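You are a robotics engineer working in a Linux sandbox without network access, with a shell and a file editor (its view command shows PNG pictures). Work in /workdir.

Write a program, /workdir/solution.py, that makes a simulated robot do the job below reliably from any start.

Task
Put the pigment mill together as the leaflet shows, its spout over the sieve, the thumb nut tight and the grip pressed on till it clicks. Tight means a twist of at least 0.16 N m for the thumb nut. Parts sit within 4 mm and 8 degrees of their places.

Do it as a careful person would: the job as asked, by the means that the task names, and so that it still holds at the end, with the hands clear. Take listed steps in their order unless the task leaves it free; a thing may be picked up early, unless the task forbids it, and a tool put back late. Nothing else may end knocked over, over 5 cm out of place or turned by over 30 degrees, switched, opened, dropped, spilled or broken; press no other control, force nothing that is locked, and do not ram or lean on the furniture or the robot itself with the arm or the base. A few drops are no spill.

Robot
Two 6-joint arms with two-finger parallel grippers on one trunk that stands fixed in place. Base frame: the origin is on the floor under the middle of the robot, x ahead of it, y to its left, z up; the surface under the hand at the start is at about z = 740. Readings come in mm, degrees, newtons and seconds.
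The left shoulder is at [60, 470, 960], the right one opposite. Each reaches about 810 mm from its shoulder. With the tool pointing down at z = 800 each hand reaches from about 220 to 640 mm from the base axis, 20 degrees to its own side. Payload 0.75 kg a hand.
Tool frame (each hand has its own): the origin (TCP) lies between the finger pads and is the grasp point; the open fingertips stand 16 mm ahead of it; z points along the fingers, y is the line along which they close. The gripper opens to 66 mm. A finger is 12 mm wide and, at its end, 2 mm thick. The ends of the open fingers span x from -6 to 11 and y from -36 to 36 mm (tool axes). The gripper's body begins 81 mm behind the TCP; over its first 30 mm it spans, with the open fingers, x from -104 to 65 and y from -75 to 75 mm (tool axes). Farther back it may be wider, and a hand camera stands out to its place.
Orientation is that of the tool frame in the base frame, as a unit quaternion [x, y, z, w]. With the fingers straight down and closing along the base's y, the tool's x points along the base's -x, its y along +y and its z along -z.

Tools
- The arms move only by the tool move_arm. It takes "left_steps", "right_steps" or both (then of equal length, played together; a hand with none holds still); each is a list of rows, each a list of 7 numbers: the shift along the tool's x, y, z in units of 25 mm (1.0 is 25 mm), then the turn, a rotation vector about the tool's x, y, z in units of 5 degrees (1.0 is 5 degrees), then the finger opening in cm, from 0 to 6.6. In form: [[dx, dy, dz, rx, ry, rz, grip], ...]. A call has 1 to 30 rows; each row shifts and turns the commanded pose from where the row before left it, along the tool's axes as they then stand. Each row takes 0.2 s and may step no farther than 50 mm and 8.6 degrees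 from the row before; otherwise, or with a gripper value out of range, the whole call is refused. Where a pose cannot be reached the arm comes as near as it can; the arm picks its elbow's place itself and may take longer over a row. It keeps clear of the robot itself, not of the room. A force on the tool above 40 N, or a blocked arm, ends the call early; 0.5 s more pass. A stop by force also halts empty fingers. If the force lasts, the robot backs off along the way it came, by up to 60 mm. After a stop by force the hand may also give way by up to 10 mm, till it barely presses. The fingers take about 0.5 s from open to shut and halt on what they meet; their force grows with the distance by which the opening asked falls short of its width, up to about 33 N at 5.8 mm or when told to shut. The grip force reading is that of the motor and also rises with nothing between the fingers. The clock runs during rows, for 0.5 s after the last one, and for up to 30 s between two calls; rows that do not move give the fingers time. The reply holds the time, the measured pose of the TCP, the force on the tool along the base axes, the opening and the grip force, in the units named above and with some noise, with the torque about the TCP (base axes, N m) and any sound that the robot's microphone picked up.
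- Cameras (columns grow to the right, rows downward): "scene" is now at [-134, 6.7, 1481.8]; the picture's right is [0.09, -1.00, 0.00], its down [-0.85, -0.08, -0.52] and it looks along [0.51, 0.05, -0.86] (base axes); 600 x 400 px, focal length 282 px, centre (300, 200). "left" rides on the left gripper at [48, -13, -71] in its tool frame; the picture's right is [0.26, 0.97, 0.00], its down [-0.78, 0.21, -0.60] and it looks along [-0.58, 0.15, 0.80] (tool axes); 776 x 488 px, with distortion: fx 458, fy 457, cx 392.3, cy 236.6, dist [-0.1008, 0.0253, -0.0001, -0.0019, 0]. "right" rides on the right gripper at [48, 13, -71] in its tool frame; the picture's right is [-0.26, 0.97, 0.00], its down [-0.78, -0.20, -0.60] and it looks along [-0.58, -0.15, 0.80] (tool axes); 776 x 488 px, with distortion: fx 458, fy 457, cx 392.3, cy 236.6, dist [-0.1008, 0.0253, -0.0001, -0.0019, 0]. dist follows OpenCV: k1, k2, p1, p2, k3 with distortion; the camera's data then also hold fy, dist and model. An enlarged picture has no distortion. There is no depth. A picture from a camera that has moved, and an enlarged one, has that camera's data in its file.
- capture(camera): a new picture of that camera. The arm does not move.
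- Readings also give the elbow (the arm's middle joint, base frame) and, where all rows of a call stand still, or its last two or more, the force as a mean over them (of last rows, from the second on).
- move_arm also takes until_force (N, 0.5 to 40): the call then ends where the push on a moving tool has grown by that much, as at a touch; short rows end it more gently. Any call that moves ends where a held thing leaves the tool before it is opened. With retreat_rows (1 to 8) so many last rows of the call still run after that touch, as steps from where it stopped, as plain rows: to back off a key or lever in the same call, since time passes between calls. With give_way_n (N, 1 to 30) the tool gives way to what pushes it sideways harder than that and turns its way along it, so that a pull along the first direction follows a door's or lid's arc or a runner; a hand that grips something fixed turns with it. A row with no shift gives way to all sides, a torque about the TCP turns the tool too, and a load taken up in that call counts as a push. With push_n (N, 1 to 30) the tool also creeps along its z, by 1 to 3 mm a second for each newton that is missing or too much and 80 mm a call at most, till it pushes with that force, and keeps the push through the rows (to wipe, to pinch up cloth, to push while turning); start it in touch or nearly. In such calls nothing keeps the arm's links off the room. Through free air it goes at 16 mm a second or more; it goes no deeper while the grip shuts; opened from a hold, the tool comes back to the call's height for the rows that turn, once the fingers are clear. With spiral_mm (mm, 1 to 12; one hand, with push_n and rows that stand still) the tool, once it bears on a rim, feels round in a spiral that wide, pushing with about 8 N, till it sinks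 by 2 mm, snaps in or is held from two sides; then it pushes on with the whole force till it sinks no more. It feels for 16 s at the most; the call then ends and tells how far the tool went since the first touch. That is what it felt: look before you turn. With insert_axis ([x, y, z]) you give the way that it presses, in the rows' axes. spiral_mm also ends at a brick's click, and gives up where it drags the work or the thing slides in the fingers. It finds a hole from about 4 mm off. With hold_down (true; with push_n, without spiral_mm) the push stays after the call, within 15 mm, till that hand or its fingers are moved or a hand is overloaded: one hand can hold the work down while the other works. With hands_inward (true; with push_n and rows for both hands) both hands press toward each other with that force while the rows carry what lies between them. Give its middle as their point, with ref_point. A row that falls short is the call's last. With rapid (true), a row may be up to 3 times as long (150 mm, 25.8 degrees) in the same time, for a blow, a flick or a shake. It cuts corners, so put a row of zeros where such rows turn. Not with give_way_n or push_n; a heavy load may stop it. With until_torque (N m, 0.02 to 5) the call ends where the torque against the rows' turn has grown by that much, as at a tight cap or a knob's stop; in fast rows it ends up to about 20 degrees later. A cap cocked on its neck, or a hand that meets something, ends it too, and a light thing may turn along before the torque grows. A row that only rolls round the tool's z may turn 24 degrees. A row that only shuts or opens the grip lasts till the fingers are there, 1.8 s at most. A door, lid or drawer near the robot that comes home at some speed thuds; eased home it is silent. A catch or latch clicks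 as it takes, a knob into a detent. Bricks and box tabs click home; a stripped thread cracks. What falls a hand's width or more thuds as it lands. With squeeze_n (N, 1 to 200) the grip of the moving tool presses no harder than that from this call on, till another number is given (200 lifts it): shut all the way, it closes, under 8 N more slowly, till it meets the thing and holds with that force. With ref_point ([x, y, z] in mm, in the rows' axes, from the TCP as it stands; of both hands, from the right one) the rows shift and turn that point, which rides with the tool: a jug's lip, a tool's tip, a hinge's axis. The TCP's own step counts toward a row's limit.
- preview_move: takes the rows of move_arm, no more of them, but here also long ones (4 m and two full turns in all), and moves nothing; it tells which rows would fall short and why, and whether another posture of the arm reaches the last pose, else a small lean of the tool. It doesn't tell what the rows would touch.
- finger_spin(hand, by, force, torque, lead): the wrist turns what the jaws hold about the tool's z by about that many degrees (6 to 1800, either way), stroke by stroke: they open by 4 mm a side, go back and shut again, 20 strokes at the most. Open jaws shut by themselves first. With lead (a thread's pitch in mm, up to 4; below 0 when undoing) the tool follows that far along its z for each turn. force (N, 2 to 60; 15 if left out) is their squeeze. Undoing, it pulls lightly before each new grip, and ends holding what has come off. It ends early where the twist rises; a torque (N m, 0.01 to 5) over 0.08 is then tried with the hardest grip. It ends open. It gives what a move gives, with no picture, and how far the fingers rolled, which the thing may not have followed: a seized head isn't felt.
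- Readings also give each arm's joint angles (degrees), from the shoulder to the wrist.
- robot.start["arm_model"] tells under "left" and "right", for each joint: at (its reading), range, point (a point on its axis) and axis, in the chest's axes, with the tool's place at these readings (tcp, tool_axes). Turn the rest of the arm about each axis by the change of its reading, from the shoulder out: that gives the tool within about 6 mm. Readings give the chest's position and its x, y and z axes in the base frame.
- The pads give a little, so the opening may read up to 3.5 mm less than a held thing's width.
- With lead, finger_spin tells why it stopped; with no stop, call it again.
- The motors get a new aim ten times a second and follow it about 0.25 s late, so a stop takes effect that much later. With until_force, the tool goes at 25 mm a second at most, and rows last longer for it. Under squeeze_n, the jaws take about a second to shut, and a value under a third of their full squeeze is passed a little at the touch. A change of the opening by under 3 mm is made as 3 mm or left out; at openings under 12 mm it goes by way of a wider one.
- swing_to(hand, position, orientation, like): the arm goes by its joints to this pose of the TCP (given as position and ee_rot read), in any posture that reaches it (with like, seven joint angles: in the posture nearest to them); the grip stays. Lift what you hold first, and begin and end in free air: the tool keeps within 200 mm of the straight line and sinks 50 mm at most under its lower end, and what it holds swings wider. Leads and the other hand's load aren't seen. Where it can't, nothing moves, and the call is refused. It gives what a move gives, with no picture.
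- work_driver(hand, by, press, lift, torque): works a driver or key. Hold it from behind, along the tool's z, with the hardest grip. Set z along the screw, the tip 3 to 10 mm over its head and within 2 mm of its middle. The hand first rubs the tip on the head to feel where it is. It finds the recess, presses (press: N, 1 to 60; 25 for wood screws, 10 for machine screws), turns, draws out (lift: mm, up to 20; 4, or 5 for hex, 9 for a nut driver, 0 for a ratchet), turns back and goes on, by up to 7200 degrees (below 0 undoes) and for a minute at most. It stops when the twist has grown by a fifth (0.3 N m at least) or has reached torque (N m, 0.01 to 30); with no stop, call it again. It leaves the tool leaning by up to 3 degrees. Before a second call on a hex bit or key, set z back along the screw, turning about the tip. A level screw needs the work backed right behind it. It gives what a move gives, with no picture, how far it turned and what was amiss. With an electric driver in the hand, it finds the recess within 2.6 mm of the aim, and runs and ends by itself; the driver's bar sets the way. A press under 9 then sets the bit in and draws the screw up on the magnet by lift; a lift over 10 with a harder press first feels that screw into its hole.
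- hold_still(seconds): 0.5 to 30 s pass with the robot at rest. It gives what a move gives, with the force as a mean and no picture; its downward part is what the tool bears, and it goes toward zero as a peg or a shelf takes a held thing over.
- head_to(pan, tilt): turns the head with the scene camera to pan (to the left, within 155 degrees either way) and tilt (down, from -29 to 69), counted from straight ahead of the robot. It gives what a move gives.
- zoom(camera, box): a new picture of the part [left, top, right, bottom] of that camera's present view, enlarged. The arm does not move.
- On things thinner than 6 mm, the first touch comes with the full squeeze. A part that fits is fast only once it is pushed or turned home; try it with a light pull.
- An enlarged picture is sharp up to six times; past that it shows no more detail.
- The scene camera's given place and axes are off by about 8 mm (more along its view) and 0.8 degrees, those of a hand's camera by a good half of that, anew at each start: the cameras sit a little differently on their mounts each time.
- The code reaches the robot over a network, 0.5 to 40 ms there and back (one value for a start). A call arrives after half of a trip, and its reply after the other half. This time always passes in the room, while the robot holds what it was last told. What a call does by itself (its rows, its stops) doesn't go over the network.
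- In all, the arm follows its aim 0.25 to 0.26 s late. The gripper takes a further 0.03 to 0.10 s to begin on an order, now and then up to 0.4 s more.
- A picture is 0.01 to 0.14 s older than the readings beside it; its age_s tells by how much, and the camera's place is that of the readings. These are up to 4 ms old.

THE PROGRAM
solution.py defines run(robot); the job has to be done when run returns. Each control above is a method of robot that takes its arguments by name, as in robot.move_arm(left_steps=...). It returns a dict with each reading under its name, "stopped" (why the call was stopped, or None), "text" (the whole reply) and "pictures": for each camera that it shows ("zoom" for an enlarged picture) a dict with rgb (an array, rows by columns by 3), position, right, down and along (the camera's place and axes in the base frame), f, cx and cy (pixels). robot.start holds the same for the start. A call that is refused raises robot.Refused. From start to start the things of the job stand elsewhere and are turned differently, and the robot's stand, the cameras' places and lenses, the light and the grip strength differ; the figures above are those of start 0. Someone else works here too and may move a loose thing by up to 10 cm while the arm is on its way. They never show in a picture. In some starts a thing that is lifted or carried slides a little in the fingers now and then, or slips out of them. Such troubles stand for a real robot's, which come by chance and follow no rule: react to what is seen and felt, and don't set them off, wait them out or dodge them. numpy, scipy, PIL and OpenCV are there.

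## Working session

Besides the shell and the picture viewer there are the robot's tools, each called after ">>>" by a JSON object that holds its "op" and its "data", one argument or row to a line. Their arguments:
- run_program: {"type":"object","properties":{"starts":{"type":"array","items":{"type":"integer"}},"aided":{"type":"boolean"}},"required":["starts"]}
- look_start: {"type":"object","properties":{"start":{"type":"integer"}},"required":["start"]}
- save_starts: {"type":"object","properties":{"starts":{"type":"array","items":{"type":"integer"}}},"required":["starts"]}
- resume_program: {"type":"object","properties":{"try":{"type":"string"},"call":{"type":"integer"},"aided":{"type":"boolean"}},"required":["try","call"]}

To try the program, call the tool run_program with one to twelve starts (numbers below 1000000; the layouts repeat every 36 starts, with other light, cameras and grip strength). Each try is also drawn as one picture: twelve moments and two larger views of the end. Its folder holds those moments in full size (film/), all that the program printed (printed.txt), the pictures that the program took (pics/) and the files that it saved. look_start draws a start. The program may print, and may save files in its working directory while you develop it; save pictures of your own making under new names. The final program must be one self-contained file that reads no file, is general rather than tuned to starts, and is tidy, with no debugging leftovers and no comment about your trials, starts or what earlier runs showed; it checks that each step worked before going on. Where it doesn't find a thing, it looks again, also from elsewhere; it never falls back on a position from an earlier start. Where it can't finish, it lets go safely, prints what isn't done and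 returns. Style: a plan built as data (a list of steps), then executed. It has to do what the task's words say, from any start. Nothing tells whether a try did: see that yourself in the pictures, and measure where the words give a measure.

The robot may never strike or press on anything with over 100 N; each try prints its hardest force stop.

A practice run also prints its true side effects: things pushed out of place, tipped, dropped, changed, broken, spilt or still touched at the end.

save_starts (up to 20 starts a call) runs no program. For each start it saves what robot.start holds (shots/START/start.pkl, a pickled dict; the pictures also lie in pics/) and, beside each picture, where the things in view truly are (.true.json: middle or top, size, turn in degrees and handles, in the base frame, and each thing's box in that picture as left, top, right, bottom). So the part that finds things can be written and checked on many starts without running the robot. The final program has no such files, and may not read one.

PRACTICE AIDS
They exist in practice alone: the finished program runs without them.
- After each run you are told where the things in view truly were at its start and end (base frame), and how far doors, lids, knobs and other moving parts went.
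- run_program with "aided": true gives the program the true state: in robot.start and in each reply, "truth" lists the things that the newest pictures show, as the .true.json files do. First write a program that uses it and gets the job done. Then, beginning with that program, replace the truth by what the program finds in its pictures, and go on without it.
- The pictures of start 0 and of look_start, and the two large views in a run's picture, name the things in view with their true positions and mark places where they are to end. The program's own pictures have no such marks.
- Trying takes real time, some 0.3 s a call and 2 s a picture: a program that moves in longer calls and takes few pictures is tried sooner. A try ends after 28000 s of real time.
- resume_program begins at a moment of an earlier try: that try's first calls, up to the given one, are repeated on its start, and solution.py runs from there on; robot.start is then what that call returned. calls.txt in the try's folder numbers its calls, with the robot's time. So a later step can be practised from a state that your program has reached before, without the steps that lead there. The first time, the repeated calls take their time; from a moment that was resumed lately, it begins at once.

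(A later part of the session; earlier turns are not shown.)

```bash
cd /workdir && cat src/e_plan.py
```

```text
# ----------------------------------------------------------------------------
# Planning: grasps, places to look from and ways that touch nothing
# ----------------------------------------------------------------------------

BACK_OFF = 55.0
LIFT = 35.0
DETOUR = 4.0
BETWEEN_HANDS = (350.0, 0.0)
SKEWS = (0, -7, 7)
Move = namedtuple("Move", "arm tool grasp opening target last")


def clearance(points, radii, things, cap=30.0):
    """For each set of points with radii, the least room between them and the things."""
    least = np.full(len(points), cap)
    low, high = (points - radii[:, None]).min(1) - cap, (points + radii[:, None]).max(1) + cap
    for thing in things:
        corners = apply(thing.world, thing.shape.corners)
        first, last = corners.min(0), corners.max(0)
        sets = np.flatnonzero(((low < last) & (high > first)).all(1))
        outside = np.maximum(first - points[sets], points[sets] - last).max(2) - radii
        rows, columns = np.nonzero(outside < least[sets, None])
        if len(rows):
            room = thing.shape.clearance(apply(inv(thing.world), points[sets[rows], columns])) - radii[columns]
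            np.minimum.at(least, sets[rows], room)
    return least


def backed_off(arm, tool):
    """The tool's pose drawn back along the fingers, less far where the arm would have to stretch."""
    tools = np.array([tool @ shift(z=-back) for back in np.linspace(BACK_OFF, 0, 12)])
    elbows = arm.joints_for(tools)[:, 2]
    return tools[np.argmax(elbows >= min(LOWEST[2] + 4, elbows.max()))]


class Station:
    """A pose in which a part can be taken or left, with what each grasp costs there.

    A part that is taken with skewed fingers rights itself between them. In a tight place, they are opened less."""

    def __init__(self, arms, part, T, things, rises=(LIFT,), turn=0.0, skews=(0,), tight=False):
        self.part, self.T, self.things, self.rises = part, T, things, rises
        self.opening = min(part.opening, part.width + 7) if tight else part.opening
        floor = min(apply(T, part.shape.corners)[:, 2].min(), TABLE_HEIGHT + BOARD_THICKNESS) - BOARD_THICKNESS * (len(skews) > 1)
        self.costs, self.by_kind, self.checked = {}, {}, set()
        pads = shift(z=part.pad)
        self.tools = np.vstack([T @ part.grasps @ pads @ rx(skew) @ inv(pads) for skew in skews])
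        self.kinds = np.tile(part.kinds, len(skews))
        handicaps = np.concatenate([part.grasp_costs + 0.3 * abs(skew) for skew in skews]) + 3 * np.abs(self.tools[:, 2, 1])
        tilts = np.degrees(np.arccos(np.clip(-self.tools[:, 2, 2], -1, 1)))
        for arm in arms:
            lowest = (self.tools[:, 2, :3] @ arm.tool.shape.corners.T).min(1) + self.tools[:, 2, 3]
            usable = np.flatnonzero((lowest > floor + 7) & (tilts < 100))
            usable = usable[np.isfinite(strain(arm.joints_for(self.tools[usable])))]
            tools = self.tools[usable]
            ends = [tools, tools @ shift(z=-BACK_OFF), lifted(tools, rises[-1])] + [T @ rz(turn) @ inv(T) @ tools] * bool(turn)
            q = np.array([arm.joints_for(tools) for tools in ends])
            costs = np.full(len(self.tools), np.inf)
            costs[usable] = strain(q).max(0) + np.where(np.ptp(q, axis=0).max(1) > 40 + 2 * abs(turn), np.inf, 0)
            self.set_costs(arm, costs + handicaps + 0.6 * (tilts / 45) ** 2)

    def set_costs(self, arm, costs):
        self.costs[arm], self.by_kind[arm] = costs, np.full(self.kinds.max() + 1, np.inf)
        np.minimum.at(self.by_kind[arm], self.kinds, costs)

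    def check(self, arm):
        """Adds the cost of coming near other things."""
        self.checked.add(arm)
        here = Frame(self.T, shape=self.part.shape)
        sweeps = [(shift(z=-back), 0, self.opening, self.things + [here]) for back in (0, 15, 35, BACK_OFF)]
        sweeps += [(np.eye(4), rise, self.part.width, self.things) for rise in self.rises]
        costs, room = self.costs[arm], np.full(len(self.tools), np.inf)
        for back, rise, opening, things in sweeps:
            left = np.flatnonzero((costs < 12) & (room > 0))
            for some in np.array_split(left, len(left) // 200 + 1) if len(left) else ():
                q = arm.joints_for(lifted(self.tools[some] @ back, rise))
                room[some] = np.minimum(room[some], clearance(*arm.feelers(q, opening), things, cap=5.0))
        self.set_costs(arm, np.where((costs < 12) & (room > 0), costs + 2 * (1 - np.minimum(room, 5) / 5) ** 2, np.inf))

    def best(self, arm, kind):
        """The tool's pose for the best grasp of a kind, and that grasp in the part's frame."""
        i = np.where(self.kinds == kind, self.costs[arm], np.inf).argmin()
        return self.tools[i], self.part.grasps[i % len(self.part.grasps)]


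def best_leg(start, end):
    """(cost, arm, kind of grasp) for taking a part from one station to another."""
    options = []
    for arm in start.costs:
        total = start.by_kind[arm] + end.by_kind[arm]
        options.append((total.min(), arm, total.argmin()))
    return min(options, key=lambda option: option[0])


def best_route(routes):
    """The cheapest of these lists of stations, as (cost, stations, legs)."""
    while routes:
        legs = [[best_leg(a, b) for a, b in zip(route, route[1:])] for route in routes]
        costs = [sum(leg[0] for leg in own) + DETOUR * (len(own) - 1) for own in legs]
        i = int(np.argmin(costs))
        unchecked = [(station, leg[1]) for j, leg in enumerate(legs[i]) for station in routes[i][j:j + 2]
                     if leg[1] not in station.checked]
        if not unchecked or not np.isfinite(costs[i]):
            return costs[i], routes[i], legs[i]
        station, arm = unchecked[0]
        station.check(arm)
        routes = [route for route, cost in zip(routes, costs) if np.isfinite(cost)]
    return np.inf, [], []


class Bench:
    """What is known of the work place."""

    def __init__(self, link):
        self.link, self.arms, self.parts = link, link.arms, mill_parts()
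        self.stand = Frame(np.eye(4), shape=stand_shape())
        self.board = Frame(np.eye(4), shape=board_shape())
        self.brackets = Frame(np.eye(4), self.board, bracket_shape())
        self.leaflet = Frame(shift(25, 140, -BOARD_THICKNESS), self.board, leaflet_shape(290))
        table = Shape().solid(box(150, 1100, -1200, 1200, 600, TABLE_HEIGHT))
        self.deck = Frame(np.eye(4), shape=Shape().solid(box(-400, 200, -580, 580, 600, 835)))
        self.fixtures = [Frame(np.eye(4), shape=table), self.deck]
        self.random = np.random.default_rng(0)

    def other(self, arm):
        return self.arms[arm is self.arms[0]]

    def obstacles(self, *without):
        return self.fixtures + [part for part in self.parts.values() if part.found and part not in without]

    def clutter(self, part):
        """What stands on the table and on the board, besides the part."""
        return [thing for thing in self.obstacles(part)[1:] if thing is not self.board]

    def coming(self, part):
        """The parts that are still to go on the mill before this one, where they will be."""
        earlier = itertools.takewhile(lambda other: other is not part, self.parts.values())
        return [Frame(other.seat, self.stand, other.shape) for other in earlier if not other.seated]

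    def solids(self):
        """All that can hide something from a camera."""
        parts = [part for part in self.parts.values() if part.found]
        return [self.stand, self.board, self.leaflet, *parts, *self.arms[0].bodies(), *self.arms[1].bodies()]

    def seat(self, part):
        """Where the part is to end, going by the part that locates it."""
        base = self.parts.get(part.base)
        if base is not None and base.seated:
            return base.world @ inv(base.seat) @ part.seat
        return self.stand.world @ part.seat

    def height(self, part):
        return (inv(self.seat(part)) @ part.world)[2, 3]

    def offset(self, part):
        """How far a part is off its seat: (mm, degrees)."""
        miss = gap(part.world, part.nearest(self.seat(part)))
        return norm(miss[:3]), norm(miss[3:])

    def over_seat(self, part):
        return norm((self.seat(part)[:3, 3] - part.centre)[:2]) < 20 and self.height(part) > -10

    def rise(self, part):
        """How far a part has to be lifted to be free."""
        return max(part.clear + 12 - self.height(part), 5) if self.over_seat(part) else LIFT

    def set_seated(self, part):
        """Takes the part to be on its seat, turned as it was last seen."""
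        seat = self.stand.world @ part.seat
        yaw = wrap(twist(inv(seat) @ part.world), part.symmetry) if part.symmetry else 0
        part.T = inv(self.stand.world) @ self.seat(part) if part.name == "grip" else part.seat @ rz(yaw)
        part.parent, part.seated = self.stand, True

    def set_loose(self, part):
        part.T, part.parent, part.seated = part.world, None, False

    def stages(self, part, lying, every, count=10):
        """Free poses on the board, upright or lying, at every 30 degrees of this much turn."""
        posture = ry(90) @ pose(-part.middle) if lying else np.eye(4)
        posture = lifted(posture, -apply(posture, part.shape.corners)[:, 2].min())
        radius = max(part.girth, part.height / 2)
        inset = min(radius + 15, 42)
        low, high = BOARD.min(0) + inset, BOARD.max(0) - inset
        grid = np.stack(np.meshgrid(np.arange(low[0], high[0], 20), np.arange(low[1], high[1], 15)), -1).reshape(-1, 2)
        spots = apply(self.board.world, at_height(grid, 0))
        things = self.clutter(part) + self.coming(part)
        room = clearance(spots[:, None] + 4 * UP, np.array([radius]), things, cap=30.0)
        chosen = []
        for i in np.argsort(norm(spots[:, :2] - BETWEEN_HANDS, axis=1) / 10 - room):
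            if room[i] > 12 and all(norm(spots[i] - other) > 75 for other in chosen):
                chosen.append(spots[i])
        poses = np.array([pose(spot) @ rz(yaw) @ posture for spot in chosen[:count] for yaw in range(0, max(every, 1), 30)]).reshape(-1, 4, 4)
        points = part.shape.skin @ np.swapaxes(poses[:, :3, :3], 1, 2) + poses[:, None, :3, 3]
        return poses[clearance(points, np.zeros(points.shape[1]), things, cap=12.0) > 10]

    def easiest(self, arm, tools, costs, opening, things, push=(0, 0, 0)):
        """The cost and index of the best of these tool poses that can be reached from above, and pushed on from."""
        ends = np.array([arm.joints_for(pose(step) @ tools) for step in ((0, 0, 0), LIFT * UP, push, push + LIFT * UP)])
        costs = costs + strain(ends).max(0) + np.where(np.ptp(ends, axis=0).max(1) > 40, np.inf, 0)
        fixed = [thing for thing in things if getattr(thing, "seated", True)]
        for i in np.argsort(costs)[:np.isfinite(costs).sum()]:
            if all(clearance(*arm.feelers(q, opening), near, cap=2.0).min() > 0 for q, near in ((ends[:2, i], things), (ends[2:, i], fixed))):
                return costs[i], i
        return np.inf, 0

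    def resting_place(self, arm):
        """Where an arm can put down what it holds."""
        part = arm.held
        upright, lying = (self.stages(part, lying, 360) for lying in (False, True))
        options = [(T, 1 if part.name == "grip" else 0) for T in upright]
        options += [(T @ rz(twist(inv(T) @ part.world) + roll), 0 if part.name == "grip" else 20) for T in lying for roll in (-45, 0, 45)]
        if part.taken_from is not None:
            options.append((part.taken_from, 2))
        places, costs = np.array([T for T, _ in options]).reshape(-1, 4, 4), np.array([cost for _, cost in options])
        costs = costs + norm(places[:, :3, 3] - part.centre, axis=1) / 100
        cost, i = self.easiest(arm, places @ inv(part.T), costs, part.opening, self.obstacles(part))
        if not np.isfinite(cost):
            raise Trouble(f"no place to put the {part.name} down")
        return places[i]

    def best_press(self, part):
        """The arm, and its pose in the part's frame, for pressing on the part's top with shut fingers."""
        turns = list(itertools.product(range(0, 360, 15), range(-50, 51, 10)))
        touches = np.array([shift(z=part.height) @ tool_turn(azimuth, tilt) @ shift(-2 - 5 * np.sign(tilt), 0, -16) for azimuth, tilt in turns])
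        costs = (np.array(turns)[:, 1] / 25) ** 2
        cost, i, arm = min(((*self.easiest(arm, part.world @ touches, costs, 0, self.obstacles(part)), arm) for arm in self.arms),
                           key=lambda option: option[0])
        if not np.isfinite(cost):
            raise Trouble(f"no hand can press on the {part.name}")
        return arm, touches[i]

    def next_move(self, part, turn=0.0, aside=False, tight=False):
        """The first leg of the best way to bring a part to its seat and turn it there, directly or by way of the board.

        With aside, the way has to lead over the board. Returns None if no hand can take the part."""
        things = self.obstacles(part)
        later = things + self.coming(part)
        here = Station(self.arms, part, part.world, things, (self.rise(part),), skews=SKEWS, tight=tight)
        seats = [Station(self.arms, part, self.seat(part) @ rz(yaw), later, (part.clear / 2, part.clear + 10), turn)
                 for yaw in ((0, 10, 20) if turn else (0,))]
        direct = [] if aside else [[here, seat] for seat in seats]
        (cost, stations, legs), stages = best_route(direct), []
        for lying in [True] if part.name == "grip" or lean(part.world) > 140 else [False, True][:1 + (lean(part.world) > 40)]:
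            if cost > (DETOUR + 9 if stages else DETOUR + 1):
                stages += [Station(self.arms, part, T, later) for T in self.stages(part, lying, 360 if lying else part.symmetry)
                           if not aside or norm(apply(T, part.middle) - part.centre) > 60]
                cost, stations, legs = best_route(direct + [[here, stage, seat] for stage in stages for seat in seats])
        if not np.isfinite(cost):
            cost, stations, legs = best_route([[here, stage] for stage in stages if norm(gap(here.T, stage.T)) > 90])
        if not np.isfinite(cost):
            return None if tight else self.next_move(part, turn, aside, tight=True)
        log('route', part.name, round(cost, 2), [(round(float(c), 2), a.name) for c, a, k in legs], [s.T[:3, 3].round().tolist() for s in stations])  #DEV
        _, arm, kind = legs[0]
        tool, grasp = here.best(arm, kind)
        return Move(arm, tool, grasp, here.opening, stations[1].best(arm, kind)[0] @ inv(grasp), stations[1] in seats)

    def grasp_cost(self, part, T, things):
        """What the best grasp costs for a part that lies at this pose among these things."""
        station = Station(self.arms, part, T, things, skews=SKEWS)
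        for arm in self.arms:
            station.check(arm)
        return min(costs.min() for costs in station.costs.values())

    def badly_placed(self, part):
        """Whether a loose part may roll off the table, or will be hard to take once the mill has grown."""
        points = apply(inv(self.board.world) @ part.world, part.shape.corners)
        if lean(part.world) > 45 and ground(points).min() < 0:
            return True
        things = self.obstacles(part)
        return (norm((part.centre - self.stand.world[:3, 3])[:2]) < 220
                and self.grasp_cost(part, part.world, things + self.coming(part)) > self.grasp_cost(part, part.world, things) + 3)

    def hindrances(self, part):
        """The loose parts without which this one could be taken."""
        near = [other for other in self.parts.values() if other.found and not other.seated and 0 < norm(other.centre - part.centre) < 170]
        return [other for other in near if np.isfinite(self.grasp_cost(part, part.world, self.obstacles(part, other)))]

    def best_shove(self, part):
        """How shut fingers can push a part to where it can be taken: the arm, its first pose and the shift."""
        skin, things, options = apply(part.world, part.shape.skin), self.obstacles(part), []
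        turns = list(itertools.product(range(0, 360, 20), range(0, 61, 10), range(0, 360, 90)))
        hands = np.array([tool_turn(azimuth, tilt) @ rz(roll) @ shift(-2, 0, -16) for azimuth, tilt, roll in turns])
        for azimuth, length in itertools.product(range(0, 360, 30), (35, 80)):
            way = rz(azimuth)[:3, 0]
            track = skin + np.linspace(8, length, 6)[:, None, None] * way + 3 * UP
            end = pose(way * length) @ part.world
            if (clearance(track, np.zeros(len(skin)), self.clutter(part) + [self.board]).min() < 0
                    or apply(inv(self.board.world), track)[..., 1].min() < TABLE_FRONT + 30):
                continue
            back = part.centre + way * (((skin - part.centre) @ way).min() - 9)
            tools = pose((*back[:2], skin[:, 2].min() + 7)) @ hands
            for arm in self.arms:
                cost, i = self.easiest(arm, tools, np.zeros(len(tools)), 0, things + [part], way * (length + 9))
                if np.isfinite(cost):
                    options.append((cost + self.grasp_cost(part, end, things) + length / 50, arm, tools[i], way * (length + 9)))
        cost, *shove = min(options, key=lambda option: option[0], default=(np.inf,))
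        if not np.isfinite(cost):
            raise Trouble(f"no hand can get at the {part.name}")
        return shove

    def turnable(self, arm, part, tools):
        """Which of a row of tool poses, a few degrees apart round the part, the arm can pass through."""
        q = arm.joints_for(tools)
        good = (strain(q) < 1.3) & (np.abs(np.diff(q, axis=0, prepend=q[:1])).max(1) < 14)
        if good.any():
            good[good] = clearance(*arm.feelers(q[good], part.opening), self.obstacles(part), cap=3.0) > 2
        return good

    def best_stroke(self, part, handy):
        """The arm, the grasp to begin with and the angle of the longest clockwise stroke for a part on the spindle."""
        strokes, foot = [], lifted(self.seat(part), THREAD_START / 2)
        for arm, tilt in itertools.product(self.arms, np.arange(-45, 61, 3.75)):
            grasps = np.array([grasp_at(part.hold, azimuth, tilt, part.pad) for azimuth in range(720, 0, -5)])
            ends = np.flatnonzero(np.diff(np.r_[0, self.turnable(arm, part, foot @ grasps), 0])).reshape(-1, 2)
            strokes += [(arm, grasps[first], 5.0 * (last - 1 - first)) for first, last in ends]
        arm, grasp, angle = max(strokes, key=lambda s: s[2] * (1.15 if s[0] is handy else 1), default=(None, None, 0))
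        if angle < 25:
            raise Trouble(f"no hand can turn the {part.name}")
        return arm, grasp, min(angle, 210.0)

    def viewpoints(self, arm, target, distances, tilts, margin, extra=()):
        """Postures that show the target just beyond the fingers: joint angles and lines of sight."""
        eye, sight = arm.camera.T[:3, 3], unit((-0.44, -0.11 * arm.side, 0.89))
        tools = np.array([pose(target) @ tool_turn(azimuth, tilt) @ pose(-eye - sight * distance)
                          for azimuth in range(0, 360, 15) for tilt in tilts for distance in distances])
        q = arm.joints_for(tools)
        keep = strain(q) < 2
        if keep.any():
            keep[keep] = clearance(*arm.feelers(q[keep], WIDE_OPEN), self.obstacles() + list(extra), cap=margin + 1.0) > margin
        return q[keep], tools[keep, :3, :3] @ sight

    def way(self, arm, goal, margin):
        """Joint postures that lead the arm, with what it holds, to the goal; none if no way is found."""
        things = self.obstacles(arm.held) + self.other(arm).bodies()
        load = None if arm.held is None else apply(arm.held.T, arm.held.shape.corners)
        opening = max(arm.width, arm.opening)
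        ends = np.array([arm.q, goal])
        tips = arm.tool_at(ends)[:, :3, 3]

        def room(q):
            return clearance(*arm.feelers(q, opening, load), things, cap=margin + 1.0)

        slack = room(ends) - 1

        def free(q):
            away = norm(arm.tool_at(q)[:, None, :3, 3] - tips, axis=2)
            return room(q) >= np.minimum((slack + 0.15 * away).min(1), margin)

        def open_between(a, b):
            return free(np.linspace(a, b, int(np.abs(a - b) @ (9, 8, 7, 4, 4, 2) / 22) + 3)).all()

        if open_between(*ends):
            return [goal]
        raised = np.array([arm.joints_for(lifted(arm.tool_at(q), rise)) for q in ends for rise in (30, 70, 130, 200)])
        blends = ends[0] + self.random.uniform(-0.1, 1.1, (70, 1)) * (ends[1] - ends[0])
        scatter = self.random.normal((0, -10, -5, 0, 0, 0), (12, 10, 12, 12, 14, 15), (70, 6))
        beside = ends.repeat(12, 0) + self.random.normal(0, 4, (24, 6))
        nodes = np.clip(np.vstack([raised, blends + scatter, beside, PARKED]), LOWEST, HIGHEST)
        nodes = np.vstack([ends, nodes[free(nodes)]])
        places = arm.tool_at(nodes)[:, :3, 3]
        lengths = norm(places[:, None] - places, axis=2) + 1.5 * norm(nodes[:, None] - nodes, axis=2) + 60
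        known = set()
        for _ in range(250):
            before = dijkstra(lengths, indices=1, return_predecessors=True)[1]
            if before[0] < 0:
                break
            chain = [0]
            while chain[-1] != 1:
                chain.append(before[chain[-1]])
            for a, b in zip(chain, chain[1:]):
                if (a, b) not in known and not open_between(nodes[a], nodes[b]):
                    lengths[a, b] = lengths[b, a] = 0
                    break
                known.add((a, b))
            else:
                return list(nodes[chain[1:]])
        return []

    def travel(self, arm, goal, margin=18.0):
        arm.trim = np.eye(4)
        if not within_reach(goal):
            raise Trouble(f"the {arm.name} arm cannot reach that")
        if np.abs(goal - arm.q).max() > 1.5:
            corners = self.way(arm, goal, margin) or self.way(arm, goal, 0.6 * margin) or self.way(arm, goal, 4.0)
            if not corners:
                raise Trouble(f"no free way for the {arm.name} arm")
            arm.run(corners, pace=1.0 if arm.held is None else 0.7)

    def reach(self, arm, tool):
        arm.trim = np.eye(4)
        self.travel(arm, arm.joints_for(tool))

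    def park(self, arm):
        if np.abs(arm.q - PARKED).max() > 3:
            self.travel(arm, PARKED, margin=30.0)
            arm.take_stock()

    def park_both(self):
        """Parks the arms, first the one that is farther from the mill."""
        for arm in sorted(self.arms, key=lambda arm: -norm((arm.tool.T - self.stand.world)[:2, 3])):
            self.park(arm)
```

```bash
cd /workdir && cat src/d_arm.py; sed -n 289,345p src/g_job.py
```

```text
# ----------------------------------------------------------------------------
# The arms. Their joints are soft, have friction and read a little wrong, so
# each is led past its goal, and the readings are corrected by what the camera sees.
# ----------------------------------------------------------------------------

UPPER_ARM, FOREARM, HAND, ELBOW_SET = 305.85, 300.0, 199.7, 11.227
LOWEST = np.array([-80, -90, 26, -165, 14, -168.0])
HIGHEST = np.array([110, 66.5, 165, 165, 119, 168.0])
PARKED = np.array([0, -42, 115, 0, 105, 0.0])


class Trouble(Exception):
    """Something did not go as planned; the step may be tried again."""


def spins(axis, angles):
    R = np.zeros(np.shape(angles) + (3, 3))
    i, j = (axis + 1) % 3, (axis + 2) % 3
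    R[..., axis, axis] = 1
    R[..., i, i] = R[..., j, j] = np.cos(np.radians(angles))
    R[..., j, i] = np.sin(np.radians(angles))
    R[..., i, j] = -R[..., j, i]
    return R


def shoulder_of(side):
    return np.array([60, -470.0 * side, 960])


def forward(side, q):
    """The tool's pose, the elbow and the wrist for joint angles (any number of sets)."""
    q = np.moveaxis(np.asarray(q, float), -1, 0)
    waist = spins(2, side * q[0])
    elbow = shoulder_of(side) + (waist @ spins(1, q[1] + ELBOW_SET))[..., 2] * UPPER_ARM
    forearm = waist @ spins(1, q[1] + q[2])
    wrist = elbow + forearm[..., 2] * FOREARM
    T = np.zeros(q[0].shape + (4, 4))
    T[..., :3, :3] = forearm @ spins(2, side * q[3]) @ spins(1, q[4]) @ spins(2, side * q[5])
    T[..., :3, 3], T[..., 3, 3] = wrist + T[..., :3, 2] * HAND, 1
    return T, elbow, wrist


def backward(side, T):
    """Joint angles for tool poses; the elbow is straight where they are out of reach."""
    x, y, z = np.moveaxis(T[..., :3, 3] - T[..., :3, 2] * HAND - shoulder_of(side), -1, 0)
    span = np.sqrt(x * x + y * y + z * z)
    waist, slope = np.degrees(np.arctan2(y, x)), np.degrees(np.arctan2(np.hypot(x, y), z))
    upper, lower = (np.degrees(np.arccos(np.clip((a * a + span * span - b * b) / (2 * a * span), -1, 1)))
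                    for a, b in ((UPPER_ARM, FOREARM), (FOREARM, UPPER_ARM)))
    M = np.swapaxes(spins(2, waist) @ spins(1, slope + lower), -1, -2) @ T[..., :3, :3]
    wrist = np.degrees([side * np.arctan2(M[..., 1, 2], M[..., 0, 2]), np.arccos(np.clip(M[..., 2, 2], -1, 1)),
                        side * np.arctan2(M[..., 2, 1], -M[..., 2, 0])])
    return np.stack([side * waist, slope - upper - ELBOW_SET, upper + lower + ELBOW_SET, *wrist], -1)


def strain(q):
    """How awkward postures are: near a joint's end, stretched, or with a straight wrist."""
    room = np.minimum(q - LOWEST, HIGHEST - q)
    cost = (np.maximum(1 - room / (15, 11.5, 43, 40, 16, 30), 0) ** 2) @ (2, 4, 4.7, 2, 2, 2)
    return np.where(room.min(-1) < 0, np.inf, cost)


def within_reach(q):
    return (q > LOWEST - (5, 5, 7, 5, 8, 4)).all() and (q < HIGHEST + 3.5).all()


def eased(count):
    """Shares of a way for so many rows, starting and ending slowly."""
    speed = np.minimum(np.minimum(np.arange(count) + 0.5, count - 0.5 - np.arange(count)), 3)
    return np.cumsum(speed) / speed.sum()


class Arm:
    # Each joint's lag in degrees: a fixed share and a share for each metre of the lever that gravity has on it.
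    SAG = np.array([[0, 0.04, -0.1, 0.15, -0.06, 0], [0, -2.5, -1.1, -3.0, -2.5, 0]])
    FRICTION = np.array([[0.26, -0.15, 0.1, 0.14, 0.1, 0.36], [0, 1.73, 1.0, 0, 0, 0]])
    SAG_PER_KG = np.array([0, -2.75, -2.9, -8.5, -3.3, 0])
    CALIBRATION_SPREAD = np.r_[[3.0] * 6, [1.5] * 3, [0.3] * 3, 10, 10, 4, 0.3, 0.3, 0.6]

    def __init__(self, link, name):
        self.link, self.name, self.side = link, name, -1 if name == "left" else 1
        self.calibration, self.sightings, self.trim = np.zeros(18), [], np.eye(4)
        self.tool = Frame(np.eye(4), shape=Shape())
        for limits in hand_boxes(self.side):
            self.tool.shape.solid(box(*limits))
        self.fingers = [Frame(np.eye(4), parent=self.tool, shape=finger_shape(side)) for side in (-1, 1)]
        self.limb = Shape().solid(box(-38, 38, -38, 38, -40, 335))
        self.held, self.opening, self.push = None, WIDE_OPEN, 0.0
        self.way, self.extra = np.zeros(6), np.zeros((2, 6))
        self.read(link.robot.start)
        self.aim = forward(self.side, self.q)[0]
        picture = link.robot.start["pictures"][name]
        self.camera = Frame(inv(self.aim) @ camera_pose(picture), parent=self.tool)
        self.lens = View(picture, self.camera)

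    def read(self, reply):
        """Takes in the readings, using the tool's pose to refine the joint angles."""
        q = np.delete(reply[self.name + "_joint angles"], 2)
        told = pose(reply[self.name + "_position"], Rotation.from_quat(reply[self.name + "_ee_rot"]).as_matrix())
        poses = forward(self.side, q + 0.01 * np.eye(7, 6, -1))[0]
        weights = np.repeat([0.6, 1.0], 3)
        J = np.array([gap(poses[0], T) for T in poses[1:]]).T * 100 * weights[:, None]
        self.q = q + np.linalg.solve(J.T @ J + np.eye(6), J.T @ (gap(poses[0], told) * weights))
        self.width = reply[self.name + "_width"]
        self.tool.T = self.tool_at(self.q)
        for finger, side in zip(self.fingers, (-1, 1)):
            finger.T = shift(y=side * self.width / 2)

    def corrections(self, calibration=None):
        c = self.calibration if calibration is None else calibration
        shoulder = pose(shoulder_of(self.side))
        return nudge(shoulder, c[12:]) @ inv(shoulder), c[:6], nudge(np.eye(4), c[6:12])

    def tool_at(self, q):
        """Where the tool truly is when the joints read q."""
        base, offsets, tip = self.corrections()
        return self.trim @ base @ forward(self.side, q + offsets)[0] @ tip

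    def joints_for(self, T):
        base, offsets, tip = self.corrections()
        return backward(self.side, inv(self.trim @ base) @ T @ inv(tip)) - offsets

    def calibrate(self, seen, focus):
        """Learns from the tool's pose as seen against something at the focus."""
        self.sightings.append((self.q, seen, pose(focus)))

        def misses(calibration):
            base, offsets, tip = self.corrections(calibration)
            tools = base @ forward(self.side, np.array([s[0] for s in self.sightings]) + offsets)[0] @ tip
            gaps = [gap(mark, T @ inv(true) @ mark) for T, (_, true, mark) in zip(tools, self.sightings)]
            return np.r_[np.ravel(np.array(gaps) / np.repeat([0.5, 0.15], 3)), calibration / self.CALIBRATION_SPREAD]

        result = least_squares(misses, self.calibration, loss="soft_l1", f_scale=2, x_scale=self.CALIBRATION_SPREAD, ftol=1e-4)
        self.calibration, self.trim = result.x, np.eye(4)
        self.tool.T = self.tool_at(self.q)
        log(self.name, 'calibration', self.calibration, 'rms', np.sqrt((result.fun[:-18].reshape(-1, 6) ** 2).mean(0)) * np.repeat([0.5, 0.15], 3))  #DEV

    def set_trim(self, seen):
        """Makes the model agree with the tool's pose as seen, for the small moves that follow."""
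        self.trim = seen @ inv(self.tool_at(self.q)) @ self.trim
        self.tool.T = self.tool_at(self.q)

    def feelers(self, q, opening, load=None):
        """Points on the arm and on a load (given in the tool's frame) for each posture, with their radii."""
        q = np.atleast_2d(q)
        tools = self.tool_at(q)
        own = gripper_feelers(self.side, opening)
        if load is not None:
            own = np.vstack([own, np.insert(load, 3, 1.0, 1)])
        _, elbow, wrist = forward(self.side, q + self.calibration[:6])
        joints = (np.broadcast_to(shoulder_of(self.side), elbow.shape), elbow, wrist)
        limbs = [a + t * (b - a) for a, b in zip(joints, joints[1:]) for t in np.linspace(0.25, 1, 7)]
        points = own[:, :3] @ np.swapaxes(tools[:, :3, :3], 1, 2) + tools[:, None, :3, 3]
        return np.concatenate([points, np.stack(limbs, 1)], 1), np.r_[own[:, 3], np.full(len(limbs), 52.0)]

    def bodies(self, q=None):
        """The arm as solid things, as it stands or at joint angles q."""
        _, elbow, wrist = forward(self.side, (self.q if q is None else q) + self.calibration[:6])
        limbs = [Frame(pose(a) @ turn_onto(UP, b - a), shape=self.limb) for a, b in ((shoulder_of(self.side), elbow), (elbow, wrist))]
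        if q is None:
            return [self.tool, *self.fingers, *limbs]
        tool = Frame(self.tool_at(q), shape=self.tool.shape)
        return [tool, *(Frame(f.T, parent=tool, shape=f.shape) for f in self.fingers), *limbs]

    def lead(self, q):
        """How far the command has to run ahead for the joints to slide on at q."""
        heights = forward(self.side, q + np.eye(7, 6, -1))[0][:, 2, 3]
        lever = (heights[0] - heights[1:]) / np.radians(1000)
        sag = self.SAG[0] + lever * (self.SAG[1] + self.SAG_PER_KG * ((self.held.mass if self.held else 0) - self.push / 9.8))
        friction = np.maximum(self.FRICTION[0] + np.abs(lever) * self.FRICTION[1], 0.1)
        return sag + friction * self.way + self.extra[0] + (self.extra[1] - self.extra[0]) * (self.way + 1) / 2

    def rows_to(self, target):
        """The rows that take the commanded pose to the target."""
        step = gap(self.aim, target)
        count = int(max(norm(step[:3]) / 48, norm(step[3:]) / 8.3)) + 1
        rows, start = [], self.aim
        for i in range(1, count + 1):
            relative = inv(self.aim) @ nudge(start, step * i / count)
            row = np.round(np.r_[relative[:3, 3] / 25, rotvec(relative) / 5], 2)
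            rows.append(row.tolist() + [round(float(self.opening) / 10, 2)])
            self.aim = self.aim @ nudge(np.eye(4), row * np.repeat([25, 5], 3))
        return rows

    def follow(self, path, rest=0, learn=True, **options):
        """Runs the joints through the path, one entry a row, then rests for some rows."""
        if not all(within_reach(q) for q in path[-1:]):
            raise Trouble(f"the {self.name} arm cannot reach that")
        rows, last = [], self.q
        first = last  #DEV
        for q in path:
            self.way = np.clip(self.way + (q - last) / 0.04, -1, 1)
            rows += self.rows_to(forward(self.side, q + self.lead(q))[0])
            last = q
        rows += [[0.0] * 6 + [float(self.opening) / 10]] * rest
        for i in range(0, len(rows), 30):
            reply = self.link.call("move_arm", **{self.name + "_steps": rows[i:i + 30]}, **options)
            if reply["stopped"] and "until_torque" in options:
                return reply
            if reply["stopped"]:
                self.take_stock()
                raise Trouble(f"the {self.name} arm was stopped: {reply['stopped']}")
        miss = last - self.q
        if np.abs(miss).max() > 4:
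            log('fell short', miss, reply['text'][-600:])  #DEV
            self.take_stock()
            raise Trouble(f"the {self.name} arm fell short")
        if len(path): DEV.setdefault('lag', []).append((self.side, self.q, lag(self), self.way, last - first, self.held and (self.held.name, self.held.centre), learn, np.r_[reply[self.name + '_force'], reply[self.name + '_ft_torque']], self.push))  #DEV
        if learn and len(path):
            self.extra += np.clip(miss, -0.5, 0.5) * (np.abs(self.way) == 1) * (0.16 + 0.08 * np.outer((-1, 1), self.way))
        return reply

    def take_stock(self):
        """Sets the commanded pose to where the arm is."""
        self.way, self.push = np.zeros(6), 0.0
        self.aim = forward(self.side, self.q + self.lead(self.q))[0]
        try:
            self.link.call("swing_to", hand=self.name, position=self.aim[:3, 3].tolist(), like=np.insert(self.q, 2, 0).tolist(),
                           orientation=Rotation.from_matrix(self.aim[:3, :3]).as_quat().tolist())
        except Trouble:
            self.link.call("hold_still", seconds=0.5)

    def run(self, corners, pace=1.0, rest=2):
        """Goes through joint postures, easing into each."""
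        path, last = [], self.q
        for q in corners:
            tools = self.tool_at(np.linspace(last, q, 9))
            steps = np.array([gap(a, b) for a, b in zip(tools, tools[1:])]) * 8
            rows = max(norm(steps[:, :3], axis=1).max() / 36, norm(steps[:, 3:], axis=1).max() / 7.5, np.abs(q - last).max() / 9)
            path += [last + t * (q - last) for t in eased(int(rows / pace) + 3)]
            last = q
        self.follow(path, rest)

    def line(self, target, step=8.0, rest=1, learn=True, **options):
        """Goes straight to a tool pose, by at most step mm a row."""
        start = self.tool_at(self.q)
        way = gap(start, target)
        count = int(max(norm(way[:3]) / step, norm(way[3:]) / (0.4 * step))) + 2
        path = self.joints_for(np.array([nudge(start, way * t) for t in eased(count)]))
        return self.follow(path, rest, learn, **options)

    def settle(self, target, within=0.7, tries=4, step=8.0):
        """Goes straight to a tool pose in free air and corrects what is left."""
        for _ in range(tries):
            self.line(target, step)
            miss = gap(self.tool.T, target)
            log('  settle', miss)  #DEV
            if norm(miss[:3]) < within and norm(miss[3:]) < within:
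                break

    def grip(self, opening, rest=1, **options):
        self.opening = opening
        return self.follow([], rest, **options)

    def look(self):
        return View(self.link.picture(self.name), self.camera)

    def close_up(self, target, radius):
        """An enlarged picture of the ball of this radius around the target."""
        size = self.lens.size
        half = min(radius * self.lens.f[0] / norm(target - self.camera.world[:3, 3]) / size[1], 0.5) * size
        middle = np.clip(self.lens.pixels(target), half, size - half)
        return View(self.link.picture(self.name, np.r_[middle - half, middle + half]), self.camera)


class Link:
    """The way to the robot; it hands each reply's readings to the arms."""

    def __init__(self, robot):
        self.robot = robot
        self.arms = [Arm(self, name) for name in ("left", "right")]
        self.clicks = 0

    def call(self, control, **arguments):
        try:
            reply = getattr(self.robot, control)(**arguments)
        except self.robot.Refused as refusal:
            raise Trouble(f"{control} was refused: {refusal}") from refusal
        if "left_position" in reply:
            for arm in self.arms:
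                arm.read(reply)
        self.clicks += bool(re.search("heard.*(click|snap)", reply["text"]))
        dev_reply(control, arguments, reply)  #DEV
        return reply

    def picture(self, camera, box=None):
        if box is None:
            return self.call("capture", camera=camera)["pictures"][camera]
        return self.call("zoom", camera=camera, box=[float(v) for v in box])["pictures"]["zoom"]


    def stir(self, arm, target, radius, turn):
        """Leads the held part round the target in a spiral, turning it to and fro, so that it finds its way in."""
        t = np.linspace(0, 1, 20)
        size = np.minimum(np.minimum(0.35 + t, 6 * (1 - t)), 1)
        tools = [target @ shift(*(s * radius * np.array([np.cos(a), np.sin(a)]))) @ rz(s * turn * np.sin(0.7 * a)) @ inv(arm.held.T)
                 for s, a in zip(size, 6 * np.pi * t)]
        arm.follow(arm.joints_for(np.array(tools)), learn=False)

    def lower(self, arm, floor, radius):
        """Lowers the held part till it is floor mm above its seat, gently where the fit gets tight, stirring it if it stalls.

        Returns the height that it got to."""
        part, stalls = arm.held, 0
        target = part.nearest(self.bench.seat(part))

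        def height():
            return part.world[2, 3] - target[2, 3]

        while height() > floor + 1.2 and stalls < 3:
            start = height()
            aim = max(floor - 2.5, min(part.entry, start) - 4.5 - stalls if start > part.entry - 5 else start - 20)
            arm.line(lifted(target, aim) @ inv(part.T), step=4, rest=0, learn=False)
            log('  lower', round(aim, 1), gap(lifted(target, aim), part.world))  #DEV
            if height() > max(aim + 3, floor + 1.2):
                self.stir(arm, lifted(target, aim), radius * (1 + 0.5 * stalls), 2 + stalls if part.symmetry else 0)
                log('  stirred', gap(lifted(target, aim), part.world))  #DEV
            stalls = stalls + 1 if height() > start - 1.5 else 0
        return height()

    def put_down(self, arm, target):
        part = arm.held
        self.bench.reach(arm, lifted(target, LIFT) @ inv(part.T))
        self.see_in_hand(arm)
        arm.settle(lifted(part.nearest(target), 7) @ inv(part.T), within=1.5, tries=2)
        arm.line(lifted(part.nearest(target), -3) @ inv(part.T), step=3, rest=0, learn=False)
        self.release(arm)
        part.T = part.nearest(pose((*part.T[:2, 3], target[2, 3]), target[:3, :3]))
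        self.withdraw(arm)

    def hover(self, arm, seat, turn):
        """Brings the held part over its seat, and the other hand to where it can watch."""
        part = arm.held
        tools = [lifted(seat, rise) @ inv(part.T) for rise in (part.entry, part.clear + 25, 0)]
        self.bench.reach(arm, lifted(seat, part.clear + 18) @ inv(part.T))
        last = seat @ rz(turn) @ inv(part.T)
        self.watch(arm, lifted(seat, part.entry)[:3, 3], tools + [last, last @ shift(z=-BACK_OFF)])
        if part.clear > part.entry:
            self.align(arm, part.clear + 10, 2.5)
            arm.line(lifted(part.nearest(self.bench.seat(part)), part.entry + 7) @ inv(part.T), step=7)

    def thread_on(self, arm, floor=0.0):
        """Lowers the held part onto its seat, or to this height above it."""
        part = arm.held
        for radius in (1.5, 2, 2.5, 2.5):
            self.align(arm, part.entry + 5, 1.2)
            height = self.lower(arm, floor, radius)
            self.measure(arm, part, rough=True)
```

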